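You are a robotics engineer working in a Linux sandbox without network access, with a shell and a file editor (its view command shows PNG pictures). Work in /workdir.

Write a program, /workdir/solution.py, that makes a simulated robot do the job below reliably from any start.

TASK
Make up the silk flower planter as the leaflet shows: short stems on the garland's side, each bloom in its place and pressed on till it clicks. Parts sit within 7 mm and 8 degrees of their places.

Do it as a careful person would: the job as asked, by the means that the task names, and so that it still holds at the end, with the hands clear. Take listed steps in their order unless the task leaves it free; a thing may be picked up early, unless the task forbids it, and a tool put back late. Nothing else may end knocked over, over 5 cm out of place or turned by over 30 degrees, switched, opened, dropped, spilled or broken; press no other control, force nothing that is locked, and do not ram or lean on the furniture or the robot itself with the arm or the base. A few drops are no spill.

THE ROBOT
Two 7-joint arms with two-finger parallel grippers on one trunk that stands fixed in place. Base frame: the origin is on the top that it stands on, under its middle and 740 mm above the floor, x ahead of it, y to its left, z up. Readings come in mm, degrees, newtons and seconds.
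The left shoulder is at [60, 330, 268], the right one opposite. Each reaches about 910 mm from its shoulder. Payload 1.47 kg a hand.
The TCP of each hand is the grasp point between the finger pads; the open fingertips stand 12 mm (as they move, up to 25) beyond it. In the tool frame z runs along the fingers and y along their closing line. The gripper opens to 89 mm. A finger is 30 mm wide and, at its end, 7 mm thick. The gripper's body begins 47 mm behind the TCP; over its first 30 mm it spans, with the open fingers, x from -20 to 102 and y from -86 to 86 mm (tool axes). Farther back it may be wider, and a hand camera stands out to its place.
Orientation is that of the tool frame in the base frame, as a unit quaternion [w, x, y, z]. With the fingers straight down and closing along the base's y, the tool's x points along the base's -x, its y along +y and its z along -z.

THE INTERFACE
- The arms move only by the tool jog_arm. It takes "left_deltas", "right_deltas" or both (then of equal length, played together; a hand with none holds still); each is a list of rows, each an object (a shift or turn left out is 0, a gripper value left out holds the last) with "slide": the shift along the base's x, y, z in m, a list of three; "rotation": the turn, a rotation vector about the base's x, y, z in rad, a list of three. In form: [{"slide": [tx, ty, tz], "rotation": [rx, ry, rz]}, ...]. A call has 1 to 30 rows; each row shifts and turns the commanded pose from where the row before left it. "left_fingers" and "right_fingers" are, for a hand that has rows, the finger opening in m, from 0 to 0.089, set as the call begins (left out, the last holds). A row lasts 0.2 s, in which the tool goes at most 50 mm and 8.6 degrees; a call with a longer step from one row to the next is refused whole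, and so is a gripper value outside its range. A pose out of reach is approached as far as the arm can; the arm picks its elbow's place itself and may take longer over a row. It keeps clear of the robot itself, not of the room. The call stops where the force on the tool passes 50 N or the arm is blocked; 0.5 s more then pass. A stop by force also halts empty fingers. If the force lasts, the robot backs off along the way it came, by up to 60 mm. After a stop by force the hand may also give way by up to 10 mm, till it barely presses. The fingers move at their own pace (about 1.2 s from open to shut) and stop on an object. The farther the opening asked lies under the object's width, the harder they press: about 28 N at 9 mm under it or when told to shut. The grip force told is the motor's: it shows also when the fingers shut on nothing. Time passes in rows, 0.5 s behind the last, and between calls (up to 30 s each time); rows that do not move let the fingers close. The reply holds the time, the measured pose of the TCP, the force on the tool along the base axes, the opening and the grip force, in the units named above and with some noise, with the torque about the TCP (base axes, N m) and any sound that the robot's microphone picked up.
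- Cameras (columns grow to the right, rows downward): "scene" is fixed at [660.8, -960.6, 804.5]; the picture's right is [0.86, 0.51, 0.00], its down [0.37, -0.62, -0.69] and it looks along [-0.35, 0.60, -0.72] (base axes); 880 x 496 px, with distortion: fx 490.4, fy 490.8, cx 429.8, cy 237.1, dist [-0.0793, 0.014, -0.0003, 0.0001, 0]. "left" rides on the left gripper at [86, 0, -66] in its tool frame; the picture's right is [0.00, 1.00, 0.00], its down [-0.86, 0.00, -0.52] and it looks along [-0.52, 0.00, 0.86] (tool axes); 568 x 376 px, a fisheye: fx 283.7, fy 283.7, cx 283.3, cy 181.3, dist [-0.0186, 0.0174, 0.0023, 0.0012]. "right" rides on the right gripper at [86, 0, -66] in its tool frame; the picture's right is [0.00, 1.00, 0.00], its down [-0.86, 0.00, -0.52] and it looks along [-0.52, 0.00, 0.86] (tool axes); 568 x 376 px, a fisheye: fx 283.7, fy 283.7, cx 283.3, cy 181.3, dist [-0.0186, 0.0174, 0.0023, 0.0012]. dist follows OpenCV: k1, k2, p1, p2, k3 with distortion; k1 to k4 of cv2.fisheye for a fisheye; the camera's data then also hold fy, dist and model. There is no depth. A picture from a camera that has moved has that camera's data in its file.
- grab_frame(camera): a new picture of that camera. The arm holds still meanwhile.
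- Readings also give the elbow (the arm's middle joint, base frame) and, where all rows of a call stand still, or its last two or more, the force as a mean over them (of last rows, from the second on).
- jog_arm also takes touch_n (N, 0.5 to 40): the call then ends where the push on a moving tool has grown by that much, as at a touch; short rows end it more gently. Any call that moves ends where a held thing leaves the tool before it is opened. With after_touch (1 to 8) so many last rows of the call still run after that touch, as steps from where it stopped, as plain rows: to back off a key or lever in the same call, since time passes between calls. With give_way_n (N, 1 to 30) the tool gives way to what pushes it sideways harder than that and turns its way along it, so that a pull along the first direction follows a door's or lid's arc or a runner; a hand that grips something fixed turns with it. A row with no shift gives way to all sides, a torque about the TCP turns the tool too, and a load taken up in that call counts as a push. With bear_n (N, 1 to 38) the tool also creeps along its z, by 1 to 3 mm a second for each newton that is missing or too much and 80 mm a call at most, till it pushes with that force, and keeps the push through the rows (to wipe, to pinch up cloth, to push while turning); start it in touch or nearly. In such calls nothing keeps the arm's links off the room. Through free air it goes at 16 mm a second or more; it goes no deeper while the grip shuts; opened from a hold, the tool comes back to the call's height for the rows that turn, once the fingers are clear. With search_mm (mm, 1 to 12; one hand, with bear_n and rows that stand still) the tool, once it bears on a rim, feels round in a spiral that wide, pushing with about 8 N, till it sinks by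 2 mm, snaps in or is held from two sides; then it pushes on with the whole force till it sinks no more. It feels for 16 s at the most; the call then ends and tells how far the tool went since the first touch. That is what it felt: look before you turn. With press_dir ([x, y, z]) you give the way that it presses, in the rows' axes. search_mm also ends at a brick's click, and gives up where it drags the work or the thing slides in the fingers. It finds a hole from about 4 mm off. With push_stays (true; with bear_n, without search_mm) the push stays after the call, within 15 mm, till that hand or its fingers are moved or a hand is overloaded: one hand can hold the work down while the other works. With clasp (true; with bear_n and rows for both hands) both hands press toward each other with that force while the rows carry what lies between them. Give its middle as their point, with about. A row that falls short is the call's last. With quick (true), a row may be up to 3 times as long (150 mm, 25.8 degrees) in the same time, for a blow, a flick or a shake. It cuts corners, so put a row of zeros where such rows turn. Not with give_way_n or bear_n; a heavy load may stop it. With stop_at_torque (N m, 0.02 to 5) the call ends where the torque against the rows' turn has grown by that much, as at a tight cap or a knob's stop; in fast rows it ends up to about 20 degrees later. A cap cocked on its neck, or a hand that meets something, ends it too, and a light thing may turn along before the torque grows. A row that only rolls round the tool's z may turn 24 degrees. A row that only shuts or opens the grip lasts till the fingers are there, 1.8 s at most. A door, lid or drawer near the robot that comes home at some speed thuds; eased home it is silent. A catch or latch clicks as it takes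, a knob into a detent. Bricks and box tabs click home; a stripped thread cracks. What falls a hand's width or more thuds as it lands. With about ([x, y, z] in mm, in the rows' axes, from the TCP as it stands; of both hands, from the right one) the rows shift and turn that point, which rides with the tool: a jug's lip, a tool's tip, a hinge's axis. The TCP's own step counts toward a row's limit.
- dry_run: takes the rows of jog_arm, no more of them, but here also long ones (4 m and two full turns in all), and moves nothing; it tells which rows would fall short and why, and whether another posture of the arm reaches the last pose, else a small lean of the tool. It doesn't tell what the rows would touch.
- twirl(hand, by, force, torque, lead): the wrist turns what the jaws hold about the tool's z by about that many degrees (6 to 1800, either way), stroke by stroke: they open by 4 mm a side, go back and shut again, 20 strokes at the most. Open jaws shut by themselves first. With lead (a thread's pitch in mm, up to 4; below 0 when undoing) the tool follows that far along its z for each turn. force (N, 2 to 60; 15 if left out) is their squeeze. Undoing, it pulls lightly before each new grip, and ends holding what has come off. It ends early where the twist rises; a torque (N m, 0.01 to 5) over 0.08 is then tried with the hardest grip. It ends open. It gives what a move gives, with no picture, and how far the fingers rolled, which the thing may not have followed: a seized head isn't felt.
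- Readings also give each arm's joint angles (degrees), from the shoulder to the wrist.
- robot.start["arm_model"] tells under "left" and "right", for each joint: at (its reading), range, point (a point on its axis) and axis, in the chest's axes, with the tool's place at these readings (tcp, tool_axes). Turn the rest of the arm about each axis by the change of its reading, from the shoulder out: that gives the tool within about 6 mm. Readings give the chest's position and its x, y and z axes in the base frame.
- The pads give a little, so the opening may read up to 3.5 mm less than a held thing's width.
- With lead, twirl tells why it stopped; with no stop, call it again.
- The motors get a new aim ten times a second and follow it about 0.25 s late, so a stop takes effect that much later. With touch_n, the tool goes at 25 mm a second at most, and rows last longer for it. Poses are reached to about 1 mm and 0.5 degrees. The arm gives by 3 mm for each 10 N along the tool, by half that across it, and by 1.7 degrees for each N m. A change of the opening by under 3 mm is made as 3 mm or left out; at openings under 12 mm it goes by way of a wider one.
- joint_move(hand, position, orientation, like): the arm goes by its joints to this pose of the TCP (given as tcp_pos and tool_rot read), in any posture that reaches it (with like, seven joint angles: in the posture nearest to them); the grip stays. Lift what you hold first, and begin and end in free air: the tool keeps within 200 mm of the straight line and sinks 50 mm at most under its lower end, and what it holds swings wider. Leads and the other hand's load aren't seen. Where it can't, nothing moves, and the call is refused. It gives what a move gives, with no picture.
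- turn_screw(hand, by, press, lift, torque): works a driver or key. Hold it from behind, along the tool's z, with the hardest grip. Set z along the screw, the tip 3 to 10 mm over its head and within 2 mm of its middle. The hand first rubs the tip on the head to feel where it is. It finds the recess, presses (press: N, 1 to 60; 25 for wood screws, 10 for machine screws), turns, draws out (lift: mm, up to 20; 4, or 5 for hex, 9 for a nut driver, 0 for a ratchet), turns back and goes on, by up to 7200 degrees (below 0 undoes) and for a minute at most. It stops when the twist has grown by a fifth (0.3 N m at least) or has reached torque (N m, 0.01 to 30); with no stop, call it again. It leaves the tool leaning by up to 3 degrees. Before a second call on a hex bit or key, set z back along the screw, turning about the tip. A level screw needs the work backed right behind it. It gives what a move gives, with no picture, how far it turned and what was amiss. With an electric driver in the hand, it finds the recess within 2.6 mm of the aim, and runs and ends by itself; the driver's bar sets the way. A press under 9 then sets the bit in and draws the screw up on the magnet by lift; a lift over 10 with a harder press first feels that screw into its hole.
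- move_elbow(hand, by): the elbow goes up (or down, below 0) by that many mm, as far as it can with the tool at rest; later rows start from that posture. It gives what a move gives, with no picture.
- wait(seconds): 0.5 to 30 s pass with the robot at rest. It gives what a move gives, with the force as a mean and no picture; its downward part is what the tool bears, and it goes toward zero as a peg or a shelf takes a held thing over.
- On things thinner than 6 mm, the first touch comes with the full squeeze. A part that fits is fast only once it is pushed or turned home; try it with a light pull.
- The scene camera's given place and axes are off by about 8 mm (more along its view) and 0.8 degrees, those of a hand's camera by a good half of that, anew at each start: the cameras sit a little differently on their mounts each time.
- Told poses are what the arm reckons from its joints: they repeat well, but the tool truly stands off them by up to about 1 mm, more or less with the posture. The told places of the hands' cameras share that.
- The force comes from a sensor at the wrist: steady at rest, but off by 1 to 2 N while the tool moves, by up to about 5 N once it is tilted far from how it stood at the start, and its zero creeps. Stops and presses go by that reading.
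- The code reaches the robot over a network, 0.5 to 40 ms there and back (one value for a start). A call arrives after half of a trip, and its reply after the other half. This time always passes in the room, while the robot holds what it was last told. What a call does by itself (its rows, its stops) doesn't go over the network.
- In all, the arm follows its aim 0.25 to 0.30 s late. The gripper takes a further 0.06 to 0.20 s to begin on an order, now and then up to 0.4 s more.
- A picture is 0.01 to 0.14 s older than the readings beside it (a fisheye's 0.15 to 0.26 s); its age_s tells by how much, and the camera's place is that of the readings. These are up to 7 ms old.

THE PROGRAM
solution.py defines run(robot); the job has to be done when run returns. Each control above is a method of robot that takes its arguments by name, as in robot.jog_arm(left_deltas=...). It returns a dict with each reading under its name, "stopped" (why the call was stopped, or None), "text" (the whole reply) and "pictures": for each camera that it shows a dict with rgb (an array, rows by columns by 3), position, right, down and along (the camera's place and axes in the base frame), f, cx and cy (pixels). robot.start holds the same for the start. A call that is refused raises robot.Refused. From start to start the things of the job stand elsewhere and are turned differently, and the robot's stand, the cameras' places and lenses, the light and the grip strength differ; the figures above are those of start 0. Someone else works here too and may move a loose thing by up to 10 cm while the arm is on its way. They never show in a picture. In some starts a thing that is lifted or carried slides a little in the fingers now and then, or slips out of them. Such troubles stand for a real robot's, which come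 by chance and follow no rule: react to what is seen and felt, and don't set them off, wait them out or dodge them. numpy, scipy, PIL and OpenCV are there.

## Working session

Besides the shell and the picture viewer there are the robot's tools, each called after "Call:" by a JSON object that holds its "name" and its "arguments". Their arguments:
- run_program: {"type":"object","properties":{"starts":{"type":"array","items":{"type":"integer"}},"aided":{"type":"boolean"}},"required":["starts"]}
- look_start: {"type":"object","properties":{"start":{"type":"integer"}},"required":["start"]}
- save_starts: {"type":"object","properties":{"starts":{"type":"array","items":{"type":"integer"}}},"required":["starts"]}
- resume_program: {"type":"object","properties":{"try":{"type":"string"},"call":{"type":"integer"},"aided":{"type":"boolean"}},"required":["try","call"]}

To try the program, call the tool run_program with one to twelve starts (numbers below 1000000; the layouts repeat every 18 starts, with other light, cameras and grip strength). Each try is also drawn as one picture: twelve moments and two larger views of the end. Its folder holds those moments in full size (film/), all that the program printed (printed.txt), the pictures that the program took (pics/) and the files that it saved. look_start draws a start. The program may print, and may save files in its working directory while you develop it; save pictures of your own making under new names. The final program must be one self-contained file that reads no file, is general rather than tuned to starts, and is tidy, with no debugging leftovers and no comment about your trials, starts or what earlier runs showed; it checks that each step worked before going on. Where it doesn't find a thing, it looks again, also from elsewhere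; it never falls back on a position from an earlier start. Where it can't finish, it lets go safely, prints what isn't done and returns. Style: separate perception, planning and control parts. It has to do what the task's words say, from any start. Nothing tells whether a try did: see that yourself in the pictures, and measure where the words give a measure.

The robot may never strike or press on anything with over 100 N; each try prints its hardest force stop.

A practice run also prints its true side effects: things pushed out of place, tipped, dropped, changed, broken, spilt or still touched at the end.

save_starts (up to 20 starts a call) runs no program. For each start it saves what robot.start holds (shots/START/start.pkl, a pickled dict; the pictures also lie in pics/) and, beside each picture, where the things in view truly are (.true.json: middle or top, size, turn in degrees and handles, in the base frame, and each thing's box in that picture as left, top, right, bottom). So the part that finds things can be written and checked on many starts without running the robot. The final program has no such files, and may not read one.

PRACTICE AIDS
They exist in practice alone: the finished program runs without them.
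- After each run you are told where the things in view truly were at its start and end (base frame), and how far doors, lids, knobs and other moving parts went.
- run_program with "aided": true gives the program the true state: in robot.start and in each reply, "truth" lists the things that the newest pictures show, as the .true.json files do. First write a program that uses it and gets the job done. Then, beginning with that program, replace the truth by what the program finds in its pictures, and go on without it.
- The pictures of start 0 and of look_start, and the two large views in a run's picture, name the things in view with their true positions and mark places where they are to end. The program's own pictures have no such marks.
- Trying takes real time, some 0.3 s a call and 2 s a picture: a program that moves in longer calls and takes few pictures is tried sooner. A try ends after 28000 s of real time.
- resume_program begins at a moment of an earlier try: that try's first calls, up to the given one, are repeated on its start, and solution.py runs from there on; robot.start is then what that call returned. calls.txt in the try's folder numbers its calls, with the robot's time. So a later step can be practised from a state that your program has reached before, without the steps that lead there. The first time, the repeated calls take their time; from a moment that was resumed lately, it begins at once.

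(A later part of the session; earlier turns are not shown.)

```bash
cd /workdir && cat src/c_view.py src/d_fit.py
```

```text
# ======================================================================================
# Perception
# ======================================================================================

class Camera:
    """What is learnt about a camera: its place on the tool, how it sits off that, and how the table looks to it."""

    def __init__(self):
        self.mount = None
        self.correction = np.zeros(6)
        self.table_tints = []


def tints(rgb):
    """Lightness, blueness and greenness on a logarithmic scale."""
    r, g, b = np.moveaxis(np.log(rgb + 6), -1, 0)
    return np.stack([g, b - r, g - (r + b) / 2], -1)


def table_tint(tint):
    """The tint of the table: the commonest one among the bluest pixels."""
    lit = tint[tint[:, 0] > np.percentile(tint[:, 0], 90) - 1.0]
    usual = np.median(lit[lit[:, 1] > np.percentile(lit[:, 1], 92) - 0.1], 0)
    for _ in range(3):
        usual = np.median(lit[np.abs(lit[:, 1] - usual[1]) < 0.09], 0)
    return usual


def colour_classes(tint, near_robot):
    """The class of each pixel, from its tint less the table's."""
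    light, blue, green = np.moveaxis(tint, -1, 0)
    rules = [((green > 0.15) & (green > -0.85 * blue), GREEN), ((green > 0.15) & (green > -0.42 * blue), OLIVE),
             ((green < -0.18) & (blue < green), RED), (green < -0.18, PURPLE),
             ((blue < -0.75) & (green > 0.33 + 0.17 * np.maximum(blue, -1.3)), YELLOW),
             (light < np.where(near_robot, -1.1, -1.8), 0),
             (blue < -0.57 + 0.35 * np.clip(light, -0.3, 0.35), WOOD), (blue < -0.15, WHITE)]
    return np.select(*zip(*rules), TABLE).astype(np.uint8)


def with_stems(classes, ground_classes, contrast):
    """Stems blur into their ground: thin lines count as green if they are olive, or darker and greener than it."""
    broad = cv2.morphologyEx((classes == OLIVE).astype(np.uint8), cv2.MORPH_OPEN, np.ones((7, 7)))
    olive = (classes == OLIVE) & (cv2.dilate(broad, np.ones((3, 3))) == 0)
    dark = (contrast[..., 0] < -0.25) & (contrast[..., 2] > 0.06) & (ground_classes & BACKGROUND > 0)
    return np.where(olive | dark & (classes & (BACKGROUND | YELLOW) > 0), GREEN, classes).astype(np.uint8)


class View:
    """One picture with its camera and the spheres that stand for the robot and its load, which are blanked out.

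    A hand's picture also has the pose of its tool and the spheres of its gripper."""

    def __init__(self, picture, camera, robot_spheres, tool=None, gripper=None):
        self.rgb = np.asarray(picture["rgb"], np.float32)
        self.size = np.array(self.rgb.shape[1::-1])
        self.focal = np.array([picture["f"], picture.get("fy", picture["f"])])
        self.centre = np.array([picture["cx"], picture["cy"]])
        self.lens = np.array([*picture.get("dist", ()), 0, 0, 0, 0, 0], float)
        self.fisheye = picture.get("model") == "fisheye"
        axes = np.column_stack([picture["right"], picture["down"], picture["along"]])
        self.told = Pose(picture["position"], Rotation.from_matrix(axes).as_matrix())
        if tool is not None:
            camera.mount = tool.into(self.told.p) if camera.mount is None else camera.mount
            self.told = Pose(tool.out(camera.mount), self.told.R)
        self.camera, self.robot_spheres, self.tool, self.gripper = camera, robot_spheres, tool, gripper
        smooth = cv2.GaussianBlur(self.rgb, (0, 0), 0.7)
        self.tint, self.ground_tint = tints(smooth), tints(cv2.morphologyEx(smooth, cv2.MORPH_CLOSE, np.ones((9, 9))))
        self.renew()

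    def renew(self):
        """Take in what is now known about the camera."""
        self.pose = self.told.nudged(self.camera.correction)
        self.hidden = self.covered(self.robot_spheres) | (self.rgb.max(-1) < 3)
        if len(self.camera.table_tints) < 7:
            self.camera.table_tints.append(table_tint(self.tint[~self.hidden][::9]))
        usual = np.percentile(self.camera.table_tints, 60, axis=0)
        near_robot = cv2.dilate(self.hidden.astype(np.uint8), np.ones((41, 41))) > 0
        classes = [colour_classes(tint - usual.astype(np.float32), near_robot) for tint in (self.tint, self.ground_tint)]
        self.classes = with_stems(*classes, self.tint - self.ground_tint) * ~self.hidden

    def bare(self):
        """The same picture for what is at the fingers, where nothing but the gripper can be in the way."""
        view = copy.copy(self)
        view.robot_spheres = self.gripper
        view.renew()
        return view

    def _bent(self, angle):
        """The distance from the picture's middle, in focal lengths, of rays at this angle to the camera's axis."""
        k = self.lens
        if self.fisheye:
            return angle * np.polyval([k[3], k[2], k[1], k[0], 1], np.minimum(angle, 1.4) ** 2)
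        slope = np.tan(np.minimum(angle, 1.3))
        return slope * np.polyval([k[4], k[1], k[0], 1], np.minimum(slope, 1.5) ** 2)

    def pixels(self, points, pose=None):
        local = (pose or self.pose).into(points)
        aside = np.maximum(np.hypot(local[..., 0], local[..., 1]), 1e-9)
        scale = self._bent(np.arctan2(aside, local[..., 2])) / aside
        return local[..., :2] * scale[..., None] * self.focal + self.centre

    def on_level(self, pixels, height, pose=None):
        """Where the rays of these pixels meet a level plane."""
        pose = pose or self.pose
        flat = (np.asarray(pixels, float) - self.centre) / self.focal
        angles = np.linspace(0, 1.3, 400)
        angle = np.interp(norm(flat), self._bent(angles), angles)[..., None]
        rays = np.concatenate([unit(flat) * np.sin(angle), np.cos(angle)], -1) @ pose.R.T
        return pose.p + rays * ((height - pose.p[2]) / np.minimum(rays[..., 2], -1e-3))[..., None]

    def read(self, image, pixels):
        """The nearest values of an image as large as the picture; 0 outside."""
        x, y = np.rint(pixels[..., 0]).astype(int), np.rint(pixels[..., 1]).astype(int)
        inside = (x >= 0) & (y >= 0) & (x < self.size[0]) & (y < self.size[1])
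        return image[y * inside, x * inside] * inside

    def colours(self, pixels):
        """Colours between the pixels, for a table of places."""
        return cv2.remap(self.rgb, pixels.astype(np.float32), None, cv2.INTER_LINEAR)

    def covered(self, spheres):
        """The pixels that these spheres hide."""
        offsets, radii = spheres[:, :3] - self.pose.p, spheres[:, 3]
        distances = norm(offsets)
        ahead = (distances > radii + 12) & (offsets @ self.pose.R[:, 2] > 0.1 * distances)
        offsets, radii = offsets[ahead], radii[ahead] / np.sqrt(1 - (radii / distances)[ahead] ** 2)
        across = unit(np.cross(offsets, self.pose.R[:, 0]))
        sides = np.stack([across, np.cross(unit(offsets), across)], 1) * radii[:, None, None]
        rims = self.pixels(self.pose.p + offsets[:, None] + heading(np.arange(0, 360, 30.0))[:, :2] @ sides)
        mask = np.zeros(self.rgb.shape[:2], np.uint8)
        for rim in np.rint(np.clip(rims, -3000, 3000)).astype(np.int32):
            cv2.fillConvexPoly(mask, rim, 1)
        return mask > 0

    def behind(self, points, walls):
        """Which points lie behind one of the boxes."""
        reach = 1 - 1.5 / norm(points - self.pose.p)
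        return np.any([wall.crossed(self.pose.p, points) < reach for wall in walls] + [reach > 1], 0)


@dataclass
class Table:
    """The frame has its x along the wall and its y toward it. The top spans low to high; the wall is at high y."""
    frame: Pose
    low: np.ndarray
    high: np.ndarray

    def holds(self, points, margin=0.0):
        local = self.frame.into(points)[..., :2]
        return np.all((local > self.low + margin) & (local < self.high - margin), -1)

    def wall(self, doubt=45.0):
        return Box(self.frame, (-2000, self.high[1] - doubt, -300), (2000, 2000, 1500))

    def points(self, step, heights=(0.0,)):
        return self.frame.out(grid(*(np.arange(low, high, step) for low, high in zip(self.low, self.high)), heights))


def find_table(view):
    """The table's top, from the straight edges of its colour. The wall stands at the nearer edge ahead."""
    blue = cv2.morphologyEx((view.classes == TABLE).astype(np.uint8), cv2.MORPH_OPEN, np.ones((7, 7)))
    patches = [c[:, 0] for c in cv2.findContours(blue, cv2.RETR_EXTERNAL, cv2.CHAIN_APPROX_NONE)[0]
               if cv2.contourArea(c) > 1500]
    if not patches:
        raise Trouble("the table is not in the picture")
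    pixels = np.vstack(patches)
    points = view.on_level(pixels, 0.0)
    true_edge = np.all((pixels > 3) & (pixels < view.size - 4), 1)
    yaws = np.arange(0, 360, 0.5)
    reach = points @ heading(yaws).T
    extent = np.percentile(reach, 98, axis=0)
    support = (np.abs(reach[true_edge] - extent) < 10).sum(0)
    sides = np.argmax(support.reshape(4, -1).sum(0)) + np.arange(4) * len(yaws) // 4
    wall = min((k for k in sides if heading(yaws[k])[0] > 0.3), key=lambda k: extent[k])
    frame = upright((0, 0, 0), yaws[wall] - 90)
    low, high = np.percentile(frame.into(points)[:, :2], [1, 99], axis=0)
    return Table(frame, low, np.array([high[0], extent[wall]]))


RANGE = 640.0


def shown(views, points, walls=(), grow=0):
    """The colour classes that each view shows at the points, and within so many pixels of them."""
    table = np.zeros((len(views), *points.shape[:-1]), np.uint8)
    for row, view in zip(table, views):
        classes = view.classes
        for axis in (0, 1):
            classes = np.bitwise_or.reduce([np.roll(classes, by, axis) for by in range(-grow, grow + 1)])
        row[...] = view.read(classes * (view.classes > 0), view.pixels(points)) * (norm(points - view.pose.p) < RANGE)
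        if walls:
            row[row > 0] *= ~view.behind(points[row > 0], walls)
    return table


def votes(classes, colours, against=BACKGROUND):
    """For each point, how many views show one of the colours there and how many show that it isn't."""
    return (classes & colours > 0).sum(0), ((classes & colours == 0) & (classes & against > 0)).sum(0)


def silhouette(eye, pieces, spacing):
    """Points along the joint outline of convex pieces (each given by its corners) as seen from the eye,
    the ways that lead out of it there, and the number of each point's piece."""
    middle = np.vstack(pieces).mean(0)
    frame = Pose(eye, axes_from(middle - eye, (0.48, 0.6, 0.64)))
    if min(frame.into(corners)[:, 2].min() for corners in pieces) < 10:
        return np.zeros((0, 3)), np.zeros((0, 3)), np.zeros(0, int)

    def flattened(points):
        local = frame.into(points)
        return local[:, :2] / local[:, 2:] * norm(middle - eye)

    rows, rims = [], []
    for number, corners in enumerate(pieces):
        flat = flattened(corners)
        ring = cv2.convexHull(flat.astype(np.float32), returnPoints=False)[:, 0]
        ring = np.append(ring, ring[0])
        travelled = np.concatenate([[0], np.cumsum(norm(np.diff(flat[ring], axis=0)) + 1e-6)])
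        at = np.interp(np.arange(spacing / 2, travelled[-1], spacing), travelled, np.arange(len(ring)))
        a, b = corners[ring[at.astype(int)]], corners[ring[at.astype(int) + 1]]
        rows.append(np.column_stack([a + (at % 1)[:, None] * (b - a), b - a, np.full(len(at), number)]))
        rims.append(flat[ring])
    rows = np.vstack(rows)
    points, numbers = rows[:, :3], rows[:, 6].astype(int)
    normals = unit(np.cross(rows[:, 3:6], points - eye))
    beside, outer = flattened(points + 1.5 * normals), np.ones(len(points), bool)
    for rim in rims:
        run, offset = np.diff(rim, axis=0), beside[:, None] - rim[:-1]
        outer &= np.any(run[:, 0] * offset[..., 1] < run[:, 1] * offset[..., 0], 1)
    return points[outer], normals[outer], numbers[outer]


def edges(view, points, normals, colours, reach):
    """How far out along the normals the colours end (nan where they don't), and the size of a pixel there."""
    pixel = norm(points - view.pose.p) / view.focal[0]
    half = int(min(2 * reach / pixel.min(), 60)) + 7
    offsets = np.arange(-half, half + 1) * pixel[:, None] / 2
    pixels = view.pixels(points[:, None] + offsets[..., None] * normals[:, None])
    classes = view.read(view.classes, pixels)
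    inside = classes & colours[:, None] > 0
    outside = (classes > 0) & ~inside
    k = np.arange(3, 2 * half - 4)
    ends = inside[:, k] & inside[:, k - 2] & ~inside[:, k + 1] & outside[:, k + 2] & outside[:, k + 4]
    at = k[np.argmin(np.where(ends, np.abs(k - half), np.inf), 1)]
    rows = np.arange(len(points))[:, None]
    profile = view.colours(pixels[rows, at[:, None] + np.arange(-3, 5)])
    contrast = profile[:, :1] - profile[:, -1:]
    share = ((profile - profile[:, -1:]) * contrast).sum(-1) / ((contrast ** 2).sum(-1) + 1e-6)
    found = offsets[rows[:, 0], at] + (np.clip(share, 0, 1).sum(1) - 3.5) * pixel / 2
    return np.where(ends.any(1), found, np.nan), pixel


def outline_offsets(thing, views, walls, reach):
    """Rows of point, normal, offset of the edge found there, and its uncertainty, over all outlines in view."""
    solids, colours, exactness = zip(*thing.pieces())
    pieces, colours, exactness = [solid.corners() for solid in solids], np.array(colours), np.array(exactness)
    probes = np.vstack([corners[::max(len(corners) // 8, 1)] for corners in pieces] + [thing.middle])
    rows = [np.zeros((0, 8))]
    for view in views:
        if norm(thing.middle - view.pose.p) > RANGE or not view.read(view.classes, view.pixels(probes)).any():
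            continue
        spacing = 8.0 if isinstance(thing, Crate) else min(norm(thing.middle - view.pose.p) / 75, 2.5)
        points, normals, numbers = silhouette(view.pose.p, pieces, spacing)
        clear = ~view.behind(points, walls)
        for out in (-1.5, 2.5):
            clear &= view.read(view.classes, view.pixels(points + out * normals)) > 0
        if clear.any():
            points, normals, numbers = points[clear], normals[clear], numbers[clear]
            offsets, pixel = edges(view, points, normals, colours[numbers], reach)
            rows.append(np.column_stack([points, normals, offsets, np.hypot(exactness[numbers], 0.5 * pixel)]))
    return np.vstack(rows)


ON_TABLE = (20, 20, 1e-3, 1e-3, 1e-3, 10)
ANYHOW = (10, 10, 10, 15, 15, 15)
CAMERA_DOUBT = (4, 4, 8, 0.5, 0.5, 0.5)


def fit(thing, views, walls=(), doubt=ANYHOW, pivot=None, reaches=(8, 5, 3, 2)):
    """The thing moved till its outlines meet the edges in the pictures, and the share of them that then do.

    Its place is in doubt by so many mm and degrees along and about the pivot's axes. Blur may make it look
    thicker or thinner all round, which is fitted along with them."""
    pivot = pivot or Pose(thing.middle)
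    prior = np.diag(1.0 / np.square([*doubt, 0.3]))
    moved, share = np.zeros(7), 0.0
    for reach in reaches:
        now = pivot.nudged(moved[:6])
        rows = outline_offsets(thing.placed(now * pivot.inverse()), views, walls, reach)
        found = rows[np.isfinite(rows[:, 6])]
        if len(found) < 12:
            return thing, 0.0
        points, normals, offsets, sigma = found[:, :3], found[:, 3:6], found[:, 6] - moved[6], found[:, 7]
        J = np.column_stack([normals @ pivot.R, np.radians(np.cross(points - now.p, normals) @ pivot.R), np.ones(len(found))])
        step = np.zeros(7)
        for tolerance in (reach / 2, reach / 3, reach / 5, reach / 8):
            weights = 0.2 / sigma ** 2 / (1 + ((offsets - J @ step) / np.maximum(1.5 * sigma, tolerance)) ** 2)
            step = np.linalg.solve(J.T * weights @ J + prior, J.T @ (weights * offsets) - prior @ moved)
        moved += step
        share = (np.abs(offsets - J @ step + moved[6] - np.clip(moved[6], -0.5, 0.5)) < 2.5 * sigma).sum() / (len(rows) + 10)
    return thing.placed(pivot.nudged(moved[:6]) * pivot.inverse()), share


def rectangle_matches(evidence, step, inside, outside, yaws):
    """The best places (score, cell, yaw) for a rectangle on evidence of 1 with its rim on evidence of -1."""
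    radius = int(np.abs(outside).max() * 1.25 / step) + 2
    offsets = grid(*[np.arange(-radius, radius + 1) * step] * 2, [0])[:, :, 0]
    scores = []
    for yaw in yaws:
        x, y, _ = np.moveaxis(offsets @ turn(UP, yaw), -1, 0)
        within, rim = ((x > x0) & (x < x1) & (y > y0) & (y < y1) for x0, x1, y0, y1 in (inside, outside))
        kernel = within / within.sum() - (rim & ~within) / (rim & ~within).sum()
        scores.append(cv2.filter2D(evidence, -1, kernel / 2, borderType=cv2.BORDER_CONSTANT))
    best = np.max(scores, 0)
    peaks = np.argwhere((best == ndimage.maximum_filter(best, 17)) & (best > 0.4))
    return sorted(((best[i, j], (i, j), yaws[np.argmax([score[i, j] for score in scores])]) for i, j in peaks), reverse=True)[:3]


def find_crate(kind, views, table, walls=(), floor=0.0, least=0.95):
    """A crate, by its outline in the views laid together at the height of its top; None if it isn't seen."""
    if kind == "leaflet":
        height, x, yaws = 0.0, LEAFLET[0] / 2, range(-90, 90, 3)
        inside, outside = (-x, x, 0, 60), (-x - 25, x + 25, -25, 60)
    else:
        height, x, y, yaws = floor + SIZES[kind][2], SIZES[kind][0] / 2, SIZES[kind][1] / 2, range(0, 180, 3)
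        inside, outside = (-x, x, -y, y), (-x - 14, x + 14, -y - 14, y + 14)
    cells = table.points(5.0, [height])[:, :, 0]
    yes, no = votes(shown(views, cells, walls), {"planter": WHITE, "holder": OLIVE}.get(kind, COLOURS[kind]),
                    TABLE if kind == "planter" else BACKGROUND)
    found = []
    for score, cell, yaw in rectangle_matches((yes - 3 * no) / np.maximum(yes + 3 * no, 1), 5.0, inside, outside, yaws):
        crate = Crate(kind, Pose(level(cells[cell]) + floor * UP, table.frame.R @ turn(UP, yaw)))
        crate, share = fit(crate, views, walls, ON_TABLE, reaches=(12, 6, 3))
        found.append((score + share, crate))
    worth, crate = max(found, key=lambda pair: pair[0], default=(0, None))
    return crate if worth > least else None


def find_holes(view, holder, reach):
    """The holder's empty holes that show in the view: their numbers and pixels."""
    numbers, pixels = [], []
    offsets = grid(*[np.arange(-reach - 9, reach + 9.1, 0.5)] * 2, [0])[:, :, 0]
    for number, hole in enumerate(holder.pose.out(HOLES)):
        sight = view.pose.p - hole
        if norm(sight) > 520 or angle_between(sight, holder.pose.R[:, 2]) > 66:
            continue
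        patch = view.pixels(hole + offsets)
        light, classes = view.colours(patch)[..., 1], view.read(view.classes, patch)
        if (classes == OLIVE).mean() < 0.3:
            continue
        top = ndimage.grey_closing(ndimage.gaussian_filter(light, 1.5), 35) + 1
        blobs, count = ndimage.label(light < 0.55 * top)
        spots = []
        for label in range(1, count + 1):
            blob = blobs == label
            if not 30 < blob.sum() / 4 < 95:
                continue
            reach_out = ndimage.distance_transform_edt(~blob) / 2
            rim = (reach_out > 2.5) & (reach_out < 4)
            darkness = np.clip(0.85 - light / top, 0, 0.55) * (reach_out < 2)
            centre = np.tensordot(darkness, offsets, 2) / darkness.sum()
            if (classes[rim] == OLIVE).mean() > 0.75 and norm(offsets[blob] - centre).max() < 6.5 and norm(centre) < reach:
                spots.append(centre)
        if spots:
            numbers.append(number)
            pixels.append(view.pixels(hole + min(spots, key=norm)))
    return numbers, np.array(pixels)


def fit_holes(holder, views, cameras=(), reach=6.0, doubt=ON_TABLE):
    """The holder placed by its holes, and how many were seen. The cameras named are corrected along with it."""
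    sightings = [(view, *find_holes(view, holder, reach)) for view in views]
    sightings = [sighting for sighting in sightings if sighting[1]]
    count = sum(len(numbers) for _, numbers, _ in sightings)
    if count < 2:
        return holder, count
    top = Pose(SIZES["holder"][2] * UP)
    scale = np.concatenate([doubt] + [CAMERA_DOUBT] * len(cameras))

    def pose_for(six):
        return (holder.pose * top).nudged(six) * top.inverse()

    def misses(x):
        corrections = dict(zip(cameras, (x * scale)[6:].reshape(-1, 6)))
        rows = [x]
        for view, numbers, pixels in sightings:
            eye = view.told.nudged(corrections.get(view.camera, view.camera.correction))
            holes = pose_for((x * scale)[:6]).out(HOLES[numbers])
            sigma = 0.15 + 0.25 * view.focal[0] / norm(holes - eye.p)
            rows.append(((view.pixels(holes, eye) - pixels) / sigma[:, None]).ravel())
        return np.concatenate(rows)

    start = np.concatenate([np.zeros(6)] + [camera.correction for camera in cameras]) / scale
    found = optimize.least_squares(misses, start, loss="soft_l1", f_scale=2.0).x * scale
    for camera, correction in zip(cameras, found[6:].reshape(-1, 6)):
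        camera.correction = correction
    return Crate("holder", pose_for(found[:6])), count


def fit_rim(planter, views):
    """The planter placed by the bright top of its walls."""
    x, y, z = np.array(SIZES["planter"]) * [0.5, 0.5, 1] - [PLANTER_WALL / 2, PLANTER_WALL / 2, 0]
    marks = [(side * np.array([a, b, 0]) + z * UP, side * np.array(out)) for side in (-1, 1) for a, b, out in
             [(a, y, (0, 1, 0)) for a in np.linspace(8 - x, x - 8, 40)] + [(x, b, (1, 0, 0)) for b in np.linspace(8 - y, y - 8, 16)]]
    points, normals = np.array(marks, float).transpose(1, 0, 2)
    step, half = 0.25, int(PLANTER_WALL / 2 / 0.25)
    offsets = np.arange(-16, 16.1, step)
    response = np.zeros((len(points), len(offsets)))
    for view in views:
        pixels = view.pixels(planter.pose.out(points[:, None] + offsets[:, None] * normals[:, None]))
        slope = ndimage.gaussian_filter1d(np.log(view.colours(pixels)[..., 0] + 6), 3, order=1)
        slope *= ndimage.minimum_filter1d(view.read(view.classes, pixels), 13) > 0
        response += np.roll(np.maximum(slope, 0), half, 1) + np.roll(np.maximum(-slope, 0), -half, 1)
    effect = np.column_stack([normals[:, :2], np.radians(np.cross(points, normals)[:, 2])])
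    best = np.zeros(3)
    for spread in (1.0, 0.15):
        moves = best + spread * grid(*[np.linspace(-reach, reach, 17) for reach in (5, 5, 2)]).reshape(-1, 3)
        cells = np.rint((moves @ effect.T - offsets[0]) / step).astype(int)
        best = moves[np.argmax(response[np.arange(len(points)), cells].sum(1) - 1e-3 * norm(moves) ** 2)]
    return Crate("planter", planter.pose * upright((*best[:2], 0), best[2]))


def garland_shares(planter, views, walls):
    """For the planter's -y and +y wall, the share of it that is painted blue; nan where no view shows it well."""
    shares = []
    for side in (-1, 1):
        points = planter.pose.out(grid(np.arange(-90, 90), [side * (SIZES["planter"][1] / 2 + 0.3)], np.arange(12, 46)).reshape(-1, 3))
        seen = []
        for view in views:
            pixels = view.pixels(points)
            clear = (view.read(view.classes, pixels) & (TABLE | PALE | PURPLE) > 0) & ~view.behind(points, walls)
            sight = view.pose.p - points.mean(0)
            if clear.mean() > 0.5 and norm(sight) < 420 and angle_between(sight, side * planter.pose.R[:, 1]) < 62:
                blue = view.read(view.tint[..., 1], pixels)[clear]
                seen.append((blue > np.median(blue) + 0.2).mean())
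        shares.append(np.mean(seen) if seen else np.nan)
    return shares


def presence(thing, views, walls):
    """From -1 where the views show that a thing is not there to 1 where they show its colour; 0 where they don't tell."""
    against = TABLE if isinstance(thing, Crate) else BACKGROUND
    yes, no = votes(shown(views, thing.probes(), walls, grow=2), COLOURS[thing.kind], against)
    return (yes.sum() - no.sum()) / (yes.sum() + no.sum() + 6)
```

```bash
cd /workdir && cat src/e_find.py src/f_scene.py
```

```text
class Hull:
    """The space over the table that no view shows to be empty, colour by colour, apart from what is known."""
    COARSE, FINE = 9.0, 3.0

    def __init__(self, views, table, crates, known):
        self.views, self.table = views, table
        self.walls = [wall for crate in crates for wall in crate.walls()]
        self.pale = [crate.box for crate in crates if crate.kind in ("planter", "leaflet")]
        self.solids = [solid for crate in crates for solid in crate.solids()] + known
        cells = table.points(self.COARSE, np.arange(self.COARSE / 2, 200, self.COARSE)).reshape(-1, 3)
        self.cells = cells[table.holds(cells, 10)]
        self.classes = shown(views, self.cells, grow=4)

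    def _kept(self, points, colours, grow):
        classes = shown(self.views, points, self.walls, grow)
        if colours == WHITE:
            for row, view in zip(classes, self.views):
                eye = view.pose.p
                ground = eye + (points - eye) * (eye[2] / np.maximum(eye[2] - points[:, 2:], 1))
                pale = [np.isfinite(box.crossed(eye, points)) for box in self.pale] + [~self.table.holds(ground, 25)]
                row[np.any(pale, 0) & (row & WHITE > 0)] = 0
        yes, no = votes(classes, colours)
        return points[(yes >= 2) & (yes >= 4 * no + 1)]

    def points(self, colours):
        yes, no = votes(self.classes, colours, TABLE)
        cells = self.cells[(yes >= 2) & (yes > 2 * no)]
        cells = self._kept(cells[clearance(self.solids, cells, 0.0) > -2], colours, 4)
        points = (cells[:, None] + self.FINE * grid(*[(-1, 0, 1)] * 3).reshape(-1, 3) @ self.table.frame.R.T).reshape(-1, 3)
        return self._kept(points[clearance(self.solids, points, 0.0) > 2.5], colours, 0)


def longest_line(points):
    """A point on, and the way of, the longest unbroken straight row of the points, and that row's points."""
    a = points[RANDOM.integers(len(points), size=4000)]
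    b = points[RANDOM.integers(len(points), size=4000)]
    pairs = np.flatnonzero((norm(a - b) > 30) & (norm(a - b) < 170))[:700]
    best = (0, None)
    for start, way in zip(a[pairs], unit(b - a)[pairs]):
        along = (points - start) @ way
        close = (norm(points - start - along[:, None] * way) < 3.5) & (np.abs(along) < 190)
        filled = np.bincount(((along[close] + 190) / 5).astype(int), minlength=77)
        gains = np.cumsum(np.where(filled > 0, 1 + 0.03 * np.minimum(filled, 6), -0.8))
        end = np.argmax(gains - np.minimum.accumulate(gains))
        begin = np.argmin(gains[:end + 1])
        if gains[end] - gains[begin] > best[0]:
            best = gains[end] - gains[begin], close & (along + 190 > 5 * begin + 5) & (along + 190 < 5 * end + 5)
    return points[best[1]] if best[0] > 11 else None


def stems_on_line(middle, line, views, walls, kinds):
    """The stems along a line whose length and leaves suit the pictures best, each with its worth."""
    options = []
    for way in (line, -line):
        spots = middle + np.arange(-230.0, 230.0)[:, None] * way
        yes, no = votes(shown(views, spots, walls, grow=1), GREEN)
        green = np.cumsum(np.where(spots[:, 2] < -3, -3, (yes - 2 * no) / np.maximum(yes + 2 * no, 2)))
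        ring = 9 * heading(np.arange(0, 360, 30.0)) @ axes_from(way, (0.36, 0.48, 0.8)).T
        yes, no = votes(shown(views, spots[:, None] + ring, walls), GREEN)
        leafy = np.cumsum(np.minimum((yes > no).mean(1), 0.4))
        for kind in kinds:
            length = STEM_LENGTH[kind]
            feet = np.arange(int(232 - length), 229)
            ends = feet + int(length)
            floating = np.minimum(spots[feet, 2], spots[ends, 2]) > 42
            worth = (green[ends] - green[feet]) / 124 + (leafy[ends - 42] - leafy[ends - 60]) / 40 - 0.2 * floating
            peaks = np.flatnonzero(worth == ndimage.maximum_filter1d(worth, 13))
            options += [(worth[k], Part(kind, spots[feet[k]], way)) for k in peaks]
    options.sort(key=lambda option: -option[0])
    return [option for option in options[:5] if option[0] > options[0][0] - 0.3]


def best_stem(middle, line, views, walls, kinds=tuple(STEM_LENGTH)):
    """The stem that fits best along a line, the share of its outline that is seen, and its worth.

    A fit that leaves the line gives a better line, along which the ends are sought again."""
    for _ in range(3):
        options = [(*fit(stem, views, walls, reaches=(6, 4, 2)), worth)
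                   for worth, stem in stems_on_line(middle, line, views, walls, kinds)]
        stem, share, worth = max(options, key=lambda option: 1.5 * option[1] + option[2])
        if share < 0.15 or norm(np.cross([stem.foot - middle, stem.tip - middle], line)).max() < 2:
            break
        middle, line = stem.middle, stem.axis
    return stem.placed(Pose(max(2.8 - stem.foot[2], 0) * UP)), share, worth


def stem_at(place, views, walls):
    """The stem in a hole, where it may also stand too high or upside down, and the share of its outline that is seen."""
    rivals = [place, Part(place.kind, place.tip, -UP)] + [place.placed(Pose(rise * UP)) for rise in (12, 22, 32)]
    return max((fit(stem, views, walls, (2, 2, 2, 1.2, 1.2, 1e-3), Pose(place.at(HOLE_DEPTH)), reaches=(6, 4, 2))
                for stem in rivals), key=lambda found: found[1])


def find_stems(hull):
    """The stems, the surest first."""
    points, found = hull.points(GREEN), []
    for _ in range(18):
        row = longest_line(points) if len(points) > 20 else None
        if row is None:
            break
        line = np.linalg.svd(row - row.mean(0), full_matrices=False)[2][0]
        stem, share, worth = best_stem(row.mean(0), line, hull.views, hull.walls)
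        taken = clearance([solid for _, seen in found for solid in seen.solids()], stem.probes(), 0.0)
        if share > 0.3 and share + worth > 1.0 and (taken < 3).mean() < 0.45:
            found.append((share, stem))
            points = points[clearance(stem.solids(), points, 0.0) > 4]
        points = points[cdist(points, row).min(1) > (2 if share > 0.3 else 6)]
    return [stem for _, stem in sorted(found, key=lambda pair: -pair[0])]


SHIFT_ONLY = (10, 10, 15, 1e-3, 1e-3, 1e-3)


def find_blooms(hull, kind):
    """The blooms of one colour."""
    points, blooms = hull.points(COLOURS[kind]), []
    for _ in range(4):
        if len(points) < 250:
            break
        tries = points[RANDOM.integers(len(points), size=200)]
        middle = tries[np.argmax((cdist(tries, points) < 20).sum(1))]
        for _ in range(4):
            middle = points[norm(points - middle) < 26].mean(0)
        bloom, share = fit(Part(kind, middle - BLOOM_WAIST * UP, UP), hull.views, hull.walls, SHIFT_ONLY)
        filled = (norm(points - bloom.middle) < 24).sum() > 350
        if share > 0.4 and filled and all(norm(bloom.middle - seen.middle) > 30 for seen in blooms):
            blooms.append(bloom)
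        points = points[norm(points - middle) > 30]
    return blooms


def socket_evidence(middle, axes, views, walls):
    """For each axis that a bloom with this middle may have, how well the views show its socket there."""
    sockets = middle - axes * (BLOOM_WAIST - 4.5)
    probes = sockets[:, None] + 2.5 * grid(*[(-1, 1)] * 3).reshape(-1, 3)
    evidence = np.zeros(len(axes))
    for view, classes in zip(views, shown(views, probes, walls)):
        sight = unit(probes - view.pose.p)
        beyond = np.maximum(((probes - middle) * sight).sum(-1, keepdims=True), 0)
        bare = norm(probes - beyond * sight - middle) > BLOOM_WIDTH / 2 - 3
        evidence += (np.where(classes & (GREEN | OLIVE) > 0, 1.0, -0.7 * (classes > 0)) * bare).mean(1)
    return evidence


def study_bloom(bloom, views, walls, ground):
    """The bloom with its lean, which its socket and its height give away, and the share of its outline that is seen."""
    def merit(middle, axes):
        height, leans = min(middle[2] - ground, BLOOM_WAIST), angle_between(axes, UP)
        likely = sum(np.exp(-((leans - lean) / 18) ** 2 - ((height - waist) / 6) ** 2) for lean, waist in BLOOM_RESTS.items())
        return socket_evidence(middle, axes, views, walls) / len(views) + 0.25 * likely

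    middle = fit(bloom, views, walls, SHIFT_ONLY)[0].middle
    slanted = np.array([turn(heading(yaw), lean) @ UP for lean in range(12, 170, 12) for yaw in range(0, 360, 12)])
    starts = (UP, SHIFT_ONLY), (-UP, SHIFT_ONLY), (slanted[np.argmax(merit(middle, slanted))], (5, 5, 5, 8, 8, 8))
    fits = [fit(Part(bloom.kind, middle - BLOOM_WAIST * axis, axis), views, walls, doubt, reaches=(5, 3, 2)) for axis, doubt in starts]
    scores = [share + 0.4 * merit(seen.middle, seen.axis[None])[0] for seen, share in fits]
    return fits[np.argmax(scores if 9 < fits[2][0].lean < 165 else scores[:2])]


# How a part may have slid along itself (mm) or turned between the pads (degrees); the first is none.
SLIPS = [(0, 0)] + [(0, twist) for twist in (-8, 8, -16, 16, -24, 24)] + [(slide, 0) for slide in (-6, 6, -12, 12)]


def study_load(load, view):
    """The load as the hand's own picture shows it, in the tool frame; None if it isn't there."""
    believed = load.placed(view.tool)
    if load.kind == "holder":
        seen, count = fit_holes(believed, [view.bare()], reach=15, doubt=(8, 0.5, 3, 0.2, 4, 0.2))
        if seen.pose.gap(believed.pose)[1] < 2.2:
            seen, count = fit_holes(believed, [view.bare()], reach=15, doubt=(8, 0.5, 3, 0.2, 0.2, 0.2))
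        return seen.placed(view.tool.inverse()) if count >= 2 else None
    along = (np.array([0, 0, fingertip(7) - 8]) - load.foot) @ load.axis
    pivot, bare = view.tool * Pose(load.at(along), axes_from(load.axis, (0, 1, 0))), [view.bare()]
    doubt = (0.5, 1.0, 3.0, 3.0, 1.5, 1e-3) if load.is_stem else (1.0, 1.5, 1.5, 3.0, 5.0, 1e-3)
    starts = [pivot.nudged([0, 0, slide, twist, 0, 0]) for slide, twist in SLIPS]
    fits = [fit(believed.placed(start * pivot.inverse()), bare, (), doubt, start, reaches=(10, 6, 3, 2)) for start in starts]
    seen, share = max(fits, key=lambda found: found[1])
    if share < max(fits[0][1] + 0.14, 0.66):
        seen, share = fits[0]
    return seen.placed(view.tool.inverse()) if share > 0.13 else None
@dataclass
class Scene:
    """What is known of the things on the table. Mounted parts are kept by (hole, kind), in the holder's frame.

    A hole is unchecked from when a stem is brought to it till it has been looked at closely."""
    table: Table
    fixtures: list
    crates: dict = field(default_factory=dict)
    loose: list = field(default_factory=list)
    mounted: dict = field(default_factory=dict)
    unchecked: set = field(default_factory=set)
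    views: list = field(default_factory=list)
    garland_known: bool = False

    @property
    def holder(self):
        return self.crates["holder"]

    @property
    def seated(self):
        return "holder" in self.crates and self.holder.seated

    def things(self):
        return [*self.crates.values(), *self.loose, *(self.standing(*key) for key in self.mounted)]

    def room(self, without=()):
        """The solids that stand on the table, and the wall."""
        return [self.table.wall()] + [solid for thing in self.things() if thing not in without for solid in thing.solids()]

    def walls(self, without=None):
        return [wall for crate in self.crates.values() if crate is not without for wall in crate.walls()]

    def ground(self, point):
        """The height of the top under a point."""
        boxes = [crate.box for kind, crate in self.crates.items() if kind in ("block", "board", "holder")]
        tops = [box.bounds[1][2] for box in boxes if box.distance(np.array([*point[:2], box.pose.p[2]])) < 0]
        return max(tops, default=0.0)

    def standing(self, hole, kind):
        return self.mounted[hole, kind].placed(self.holder.pose)

    def place(self, hole, kind):
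        """Where a part belongs."""
        if kind == "holder":
            return Crate(kind, self.crates["planter"].pose.shifted(PLANTER_FLOOR * UP))
        if kind in STEM_LENGTH:
            return Part(kind, self.holder.pose.out(HOLES[hole] - HOLE_DEPTH * UP), UP)
        return Part(kind, self.standing(hole, stem_for(hole)).tip - (PIN + 1) * UP, UP)

    def open_steps(self):
        """For each of the leaflet's steps that isn't done, the parts still wanted, by hole."""
        steps = [{hole: kind for hole, kind in step.items() if not ((hole, kind) in self.mounted or kind == "holder" and self.seated)}
                 for step in STEPS]
        return [step for step in steps if step]

    def wanted(self):
        return Counter(kind for step in self.open_steps() for kind in step.values() if kind != "holder")

    def unseen(self, held=()):
        """The kinds of things that should be on the table, unless they are held, and have not been found."""
        wanted = Counter(["holder", "planter", "leaflet", "block", "board"]) + self.wanted()
        return list((wanted - Counter(thing.kind for thing in [*self.crates.values(), *self.loose, *held])).elements())

    def add(self, thing):
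        if isinstance(thing, Crate):
            self.crates[thing.kind] = thing
        else:
            self.loose.append(thing)

    def remove(self, thing):
        if isinstance(thing, Crate):
            del self.crates[thing.kind]
        else:
            self.loose.remove(thing)

    def mount(self, hole, part):
        self.mounted[hole, part.kind] = part.placed(self.holder.pose.inverse())

    def take_stock(self, views):
        """Find everything afresh in pictures of the whole table."""
        self.views = views
        self._find_crates(views)
        for hole in self.unchecked:
            self.mount(hole, self.place(hole, stem_for(hole)))
        for hole, kind in list(self.mounted):
            part = self.standing(hole, kind)
            if presence(part, views, self.walls()) < -0.2 or hole in self.unchecked and stem_at(part, views, self.walls())[1] < 0.25:
                del self.mounted[hole, kind]
        standing = [solid for key in self.mounted for solid in self.standing(*key).solids()]
        hull = Hull(views, self.table, self.crates.values(), self.fixtures + standing)
        self.loose = []
        for part in find_stems(hull) + [bloom for kind in BLOOMS for bloom in find_blooms(hull, kind)]:
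            ground = self.ground(part.middle)
            if not part.is_stem and part.middle[2] - ground < BLOOM_WAIST - 4:
                part, _ = study_bloom(part, views, self.walls(), ground)
            if sum(part.kind == known.kind for known in self.loose) < self.wanted()[part.kind]:
                self.loose.append(part)

    def _find_crates(self, views):
        if self.garland_known:
            self._follow_planter(views)
        else:
            holder = find_holder(views, self.table, PLANTER_FLOOR if self.seated else 0.0)
            self.crates = {"holder": holder} if holder else {}
        for kind in ("leaflet", "planter", "block", "board"):
            if kind == "planter" and self.seated:
                crate = Crate(kind, upright(level(self.holder.pose.p), bearing(self.holder.pose.R[:, 0])))
            else:
                crate = find_crate(kind, views, self.table, [known.box for known in self.crates.values()])
            if crate:
                self.crates[kind] = fit_rim(crate, views) if kind == "planter" else crate

    def _follow_planter(self, views):
        """Keep the seated holder where it is known to be, unless the views show it elsewhere."""
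        holder, count = fit_holes(self.holder, views)
        if count < 8:
            holder = find_crate("holder", views, self.table, floor=PLANTER_FLOOR, least=0.6) or self.holder
            holder = self.holder.placed(self.holder.motion_to(fit_holes(holder, views, reach=14)[0]))
        distance, angle = holder.pose.gap(self.holder.pose)
        self.crates = {"holder": holder if distance > 6 or angle > 3 else self.holder}

    def confirm(self, views, near, reach=260.0):
        """Make sure that the things near a point are still where they were seen."""
        for thing in self.things():
            if norm(thing.middle - near) < reach and thing.kind != "leaflet":
                if presence(thing, views, self.walls(thing)) < (0 if isinstance(thing, Crate) else -0.3):
                    raise Trouble(f"{name(thing)} is no longer where it was seen")

    def restudy(self, thing, views):
        """Place a loose thing anew by close pictures."""
        walls = self.walls(thing)
        if thing.kind == "holder":
            seen, count = fit_holes(thing, views, reach=12, doubt=(10, 10, 3, 1, 1, 5))
            sure = count >= 3
        elif thing.is_stem:
            seen, share, _ = best_stem(thing.middle, thing.axis, views, walls, [thing.kind])
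            sure = share > 0.3
        else:
            seen, share = study_bloom(thing, views, walls, self.ground(thing.middle))
            sure = share > 0.3
        if not sure:
            raise Trouble(f"{name(thing)} is not made out from close by")
        self.remove(thing)
        self.add(seen)
        return seen

    def restudy_holder(self, views):
        """Place the seated holder anew by its empty holes."""
        holder, count = fit_holes(self.holder, views, reach=9, doubt=(3, 3, 1, 0.05, 0.05, 1))
        if count < 2:
            raise Trouble("the holder's holes are not where they were seen")
        self.crates["holder"] = holder

    def restudy_stem(self, hole, views):
        """Place a mounted stem anew; it may lean a little in its hole."""
        stem = self.standing(hole, stem_for(hole))
        blooms = [Box(Pose(part.middle), [-17] * 3, [17] * 3) for part in self.things() if part.kind in BLOOMS]
        stem, share = fit(stem, views, self.walls() + blooms, (2, 2, 1.5, 1, 1, 1e-3), Pose(stem.at(HOLE_DEPTH)), reaches=(6, 3, 2))
        if share < 0.25:
            raise Trouble(f"the stem in hole {hole} is not where it was seen")
        self.mount(hole, stem)

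    def check_hole(self, hole, views):
        """Count the stem in a hole as mounted if close pictures show it at the bottom, and else as loose."""
        place = self.place(hole, stem_for(hole))
        stem, share = stem_at(place, views, self.walls())
        self.unchecked.remove(hole)
        del self.mounted[hole, place.kind]
        if share < 0.35:
            raise Trouble(f"no stem is seen standing in hole {hole}")
        if abs(stem.tip[2] - place.tip[2]) < 5:
            self.mount(hole, stem)
        else:
            self.add(stem)

    def turn_to_garland(self, views):
        """Set the holder's -y on the garland's side, if the views tell which that is."""
        planter = Crate("planter", self.holder.placed(self.holder.motion_to(self.crates["planter"])).pose)
        front, back = garland_shares(planter, views, self.walls(self.crates["planter"]))
        self.garland_known = max(np.nan_to_num([front, back])) > 0.05
        if np.nan_to_num(back) > np.nan_to_num(front):
            self.crates["holder"] = Crate("holder", self.holder.frames()[1])


def stem_for(hole):
    return "long" if hole % 2 else "short"


def name(thing):
    return f"the {thing.kind}" + (" stem" if thing.kind in STEM_LENGTH else " bloom" if thing.kind in BLOOMS else "")


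def find_holder(views, table, floor):
    """The holder by its outline and then by its holes, which also tell how high it stands."""
    holder = find_crate("holder", views, table, floor=floor, least=0.6)
    if holder is None:
        return None
    placed, count = fit_holes(holder, views, reach=14, doubt=(10, 10, 10, 2, 2, 5))
    if count < 8:
        return holder
    for height in (0.0, PLANTER_FLOOR):
        if abs(placed.pose.p[2] - height) < 4 and angle_between(placed.pose.R[:, 2], UP) < 3:
            return fit_holes(Crate("holder", upright(level(placed.pose.p) + height * UP, bearing(placed.pose.R[:, 0]))), views)[0]
    return placed
```

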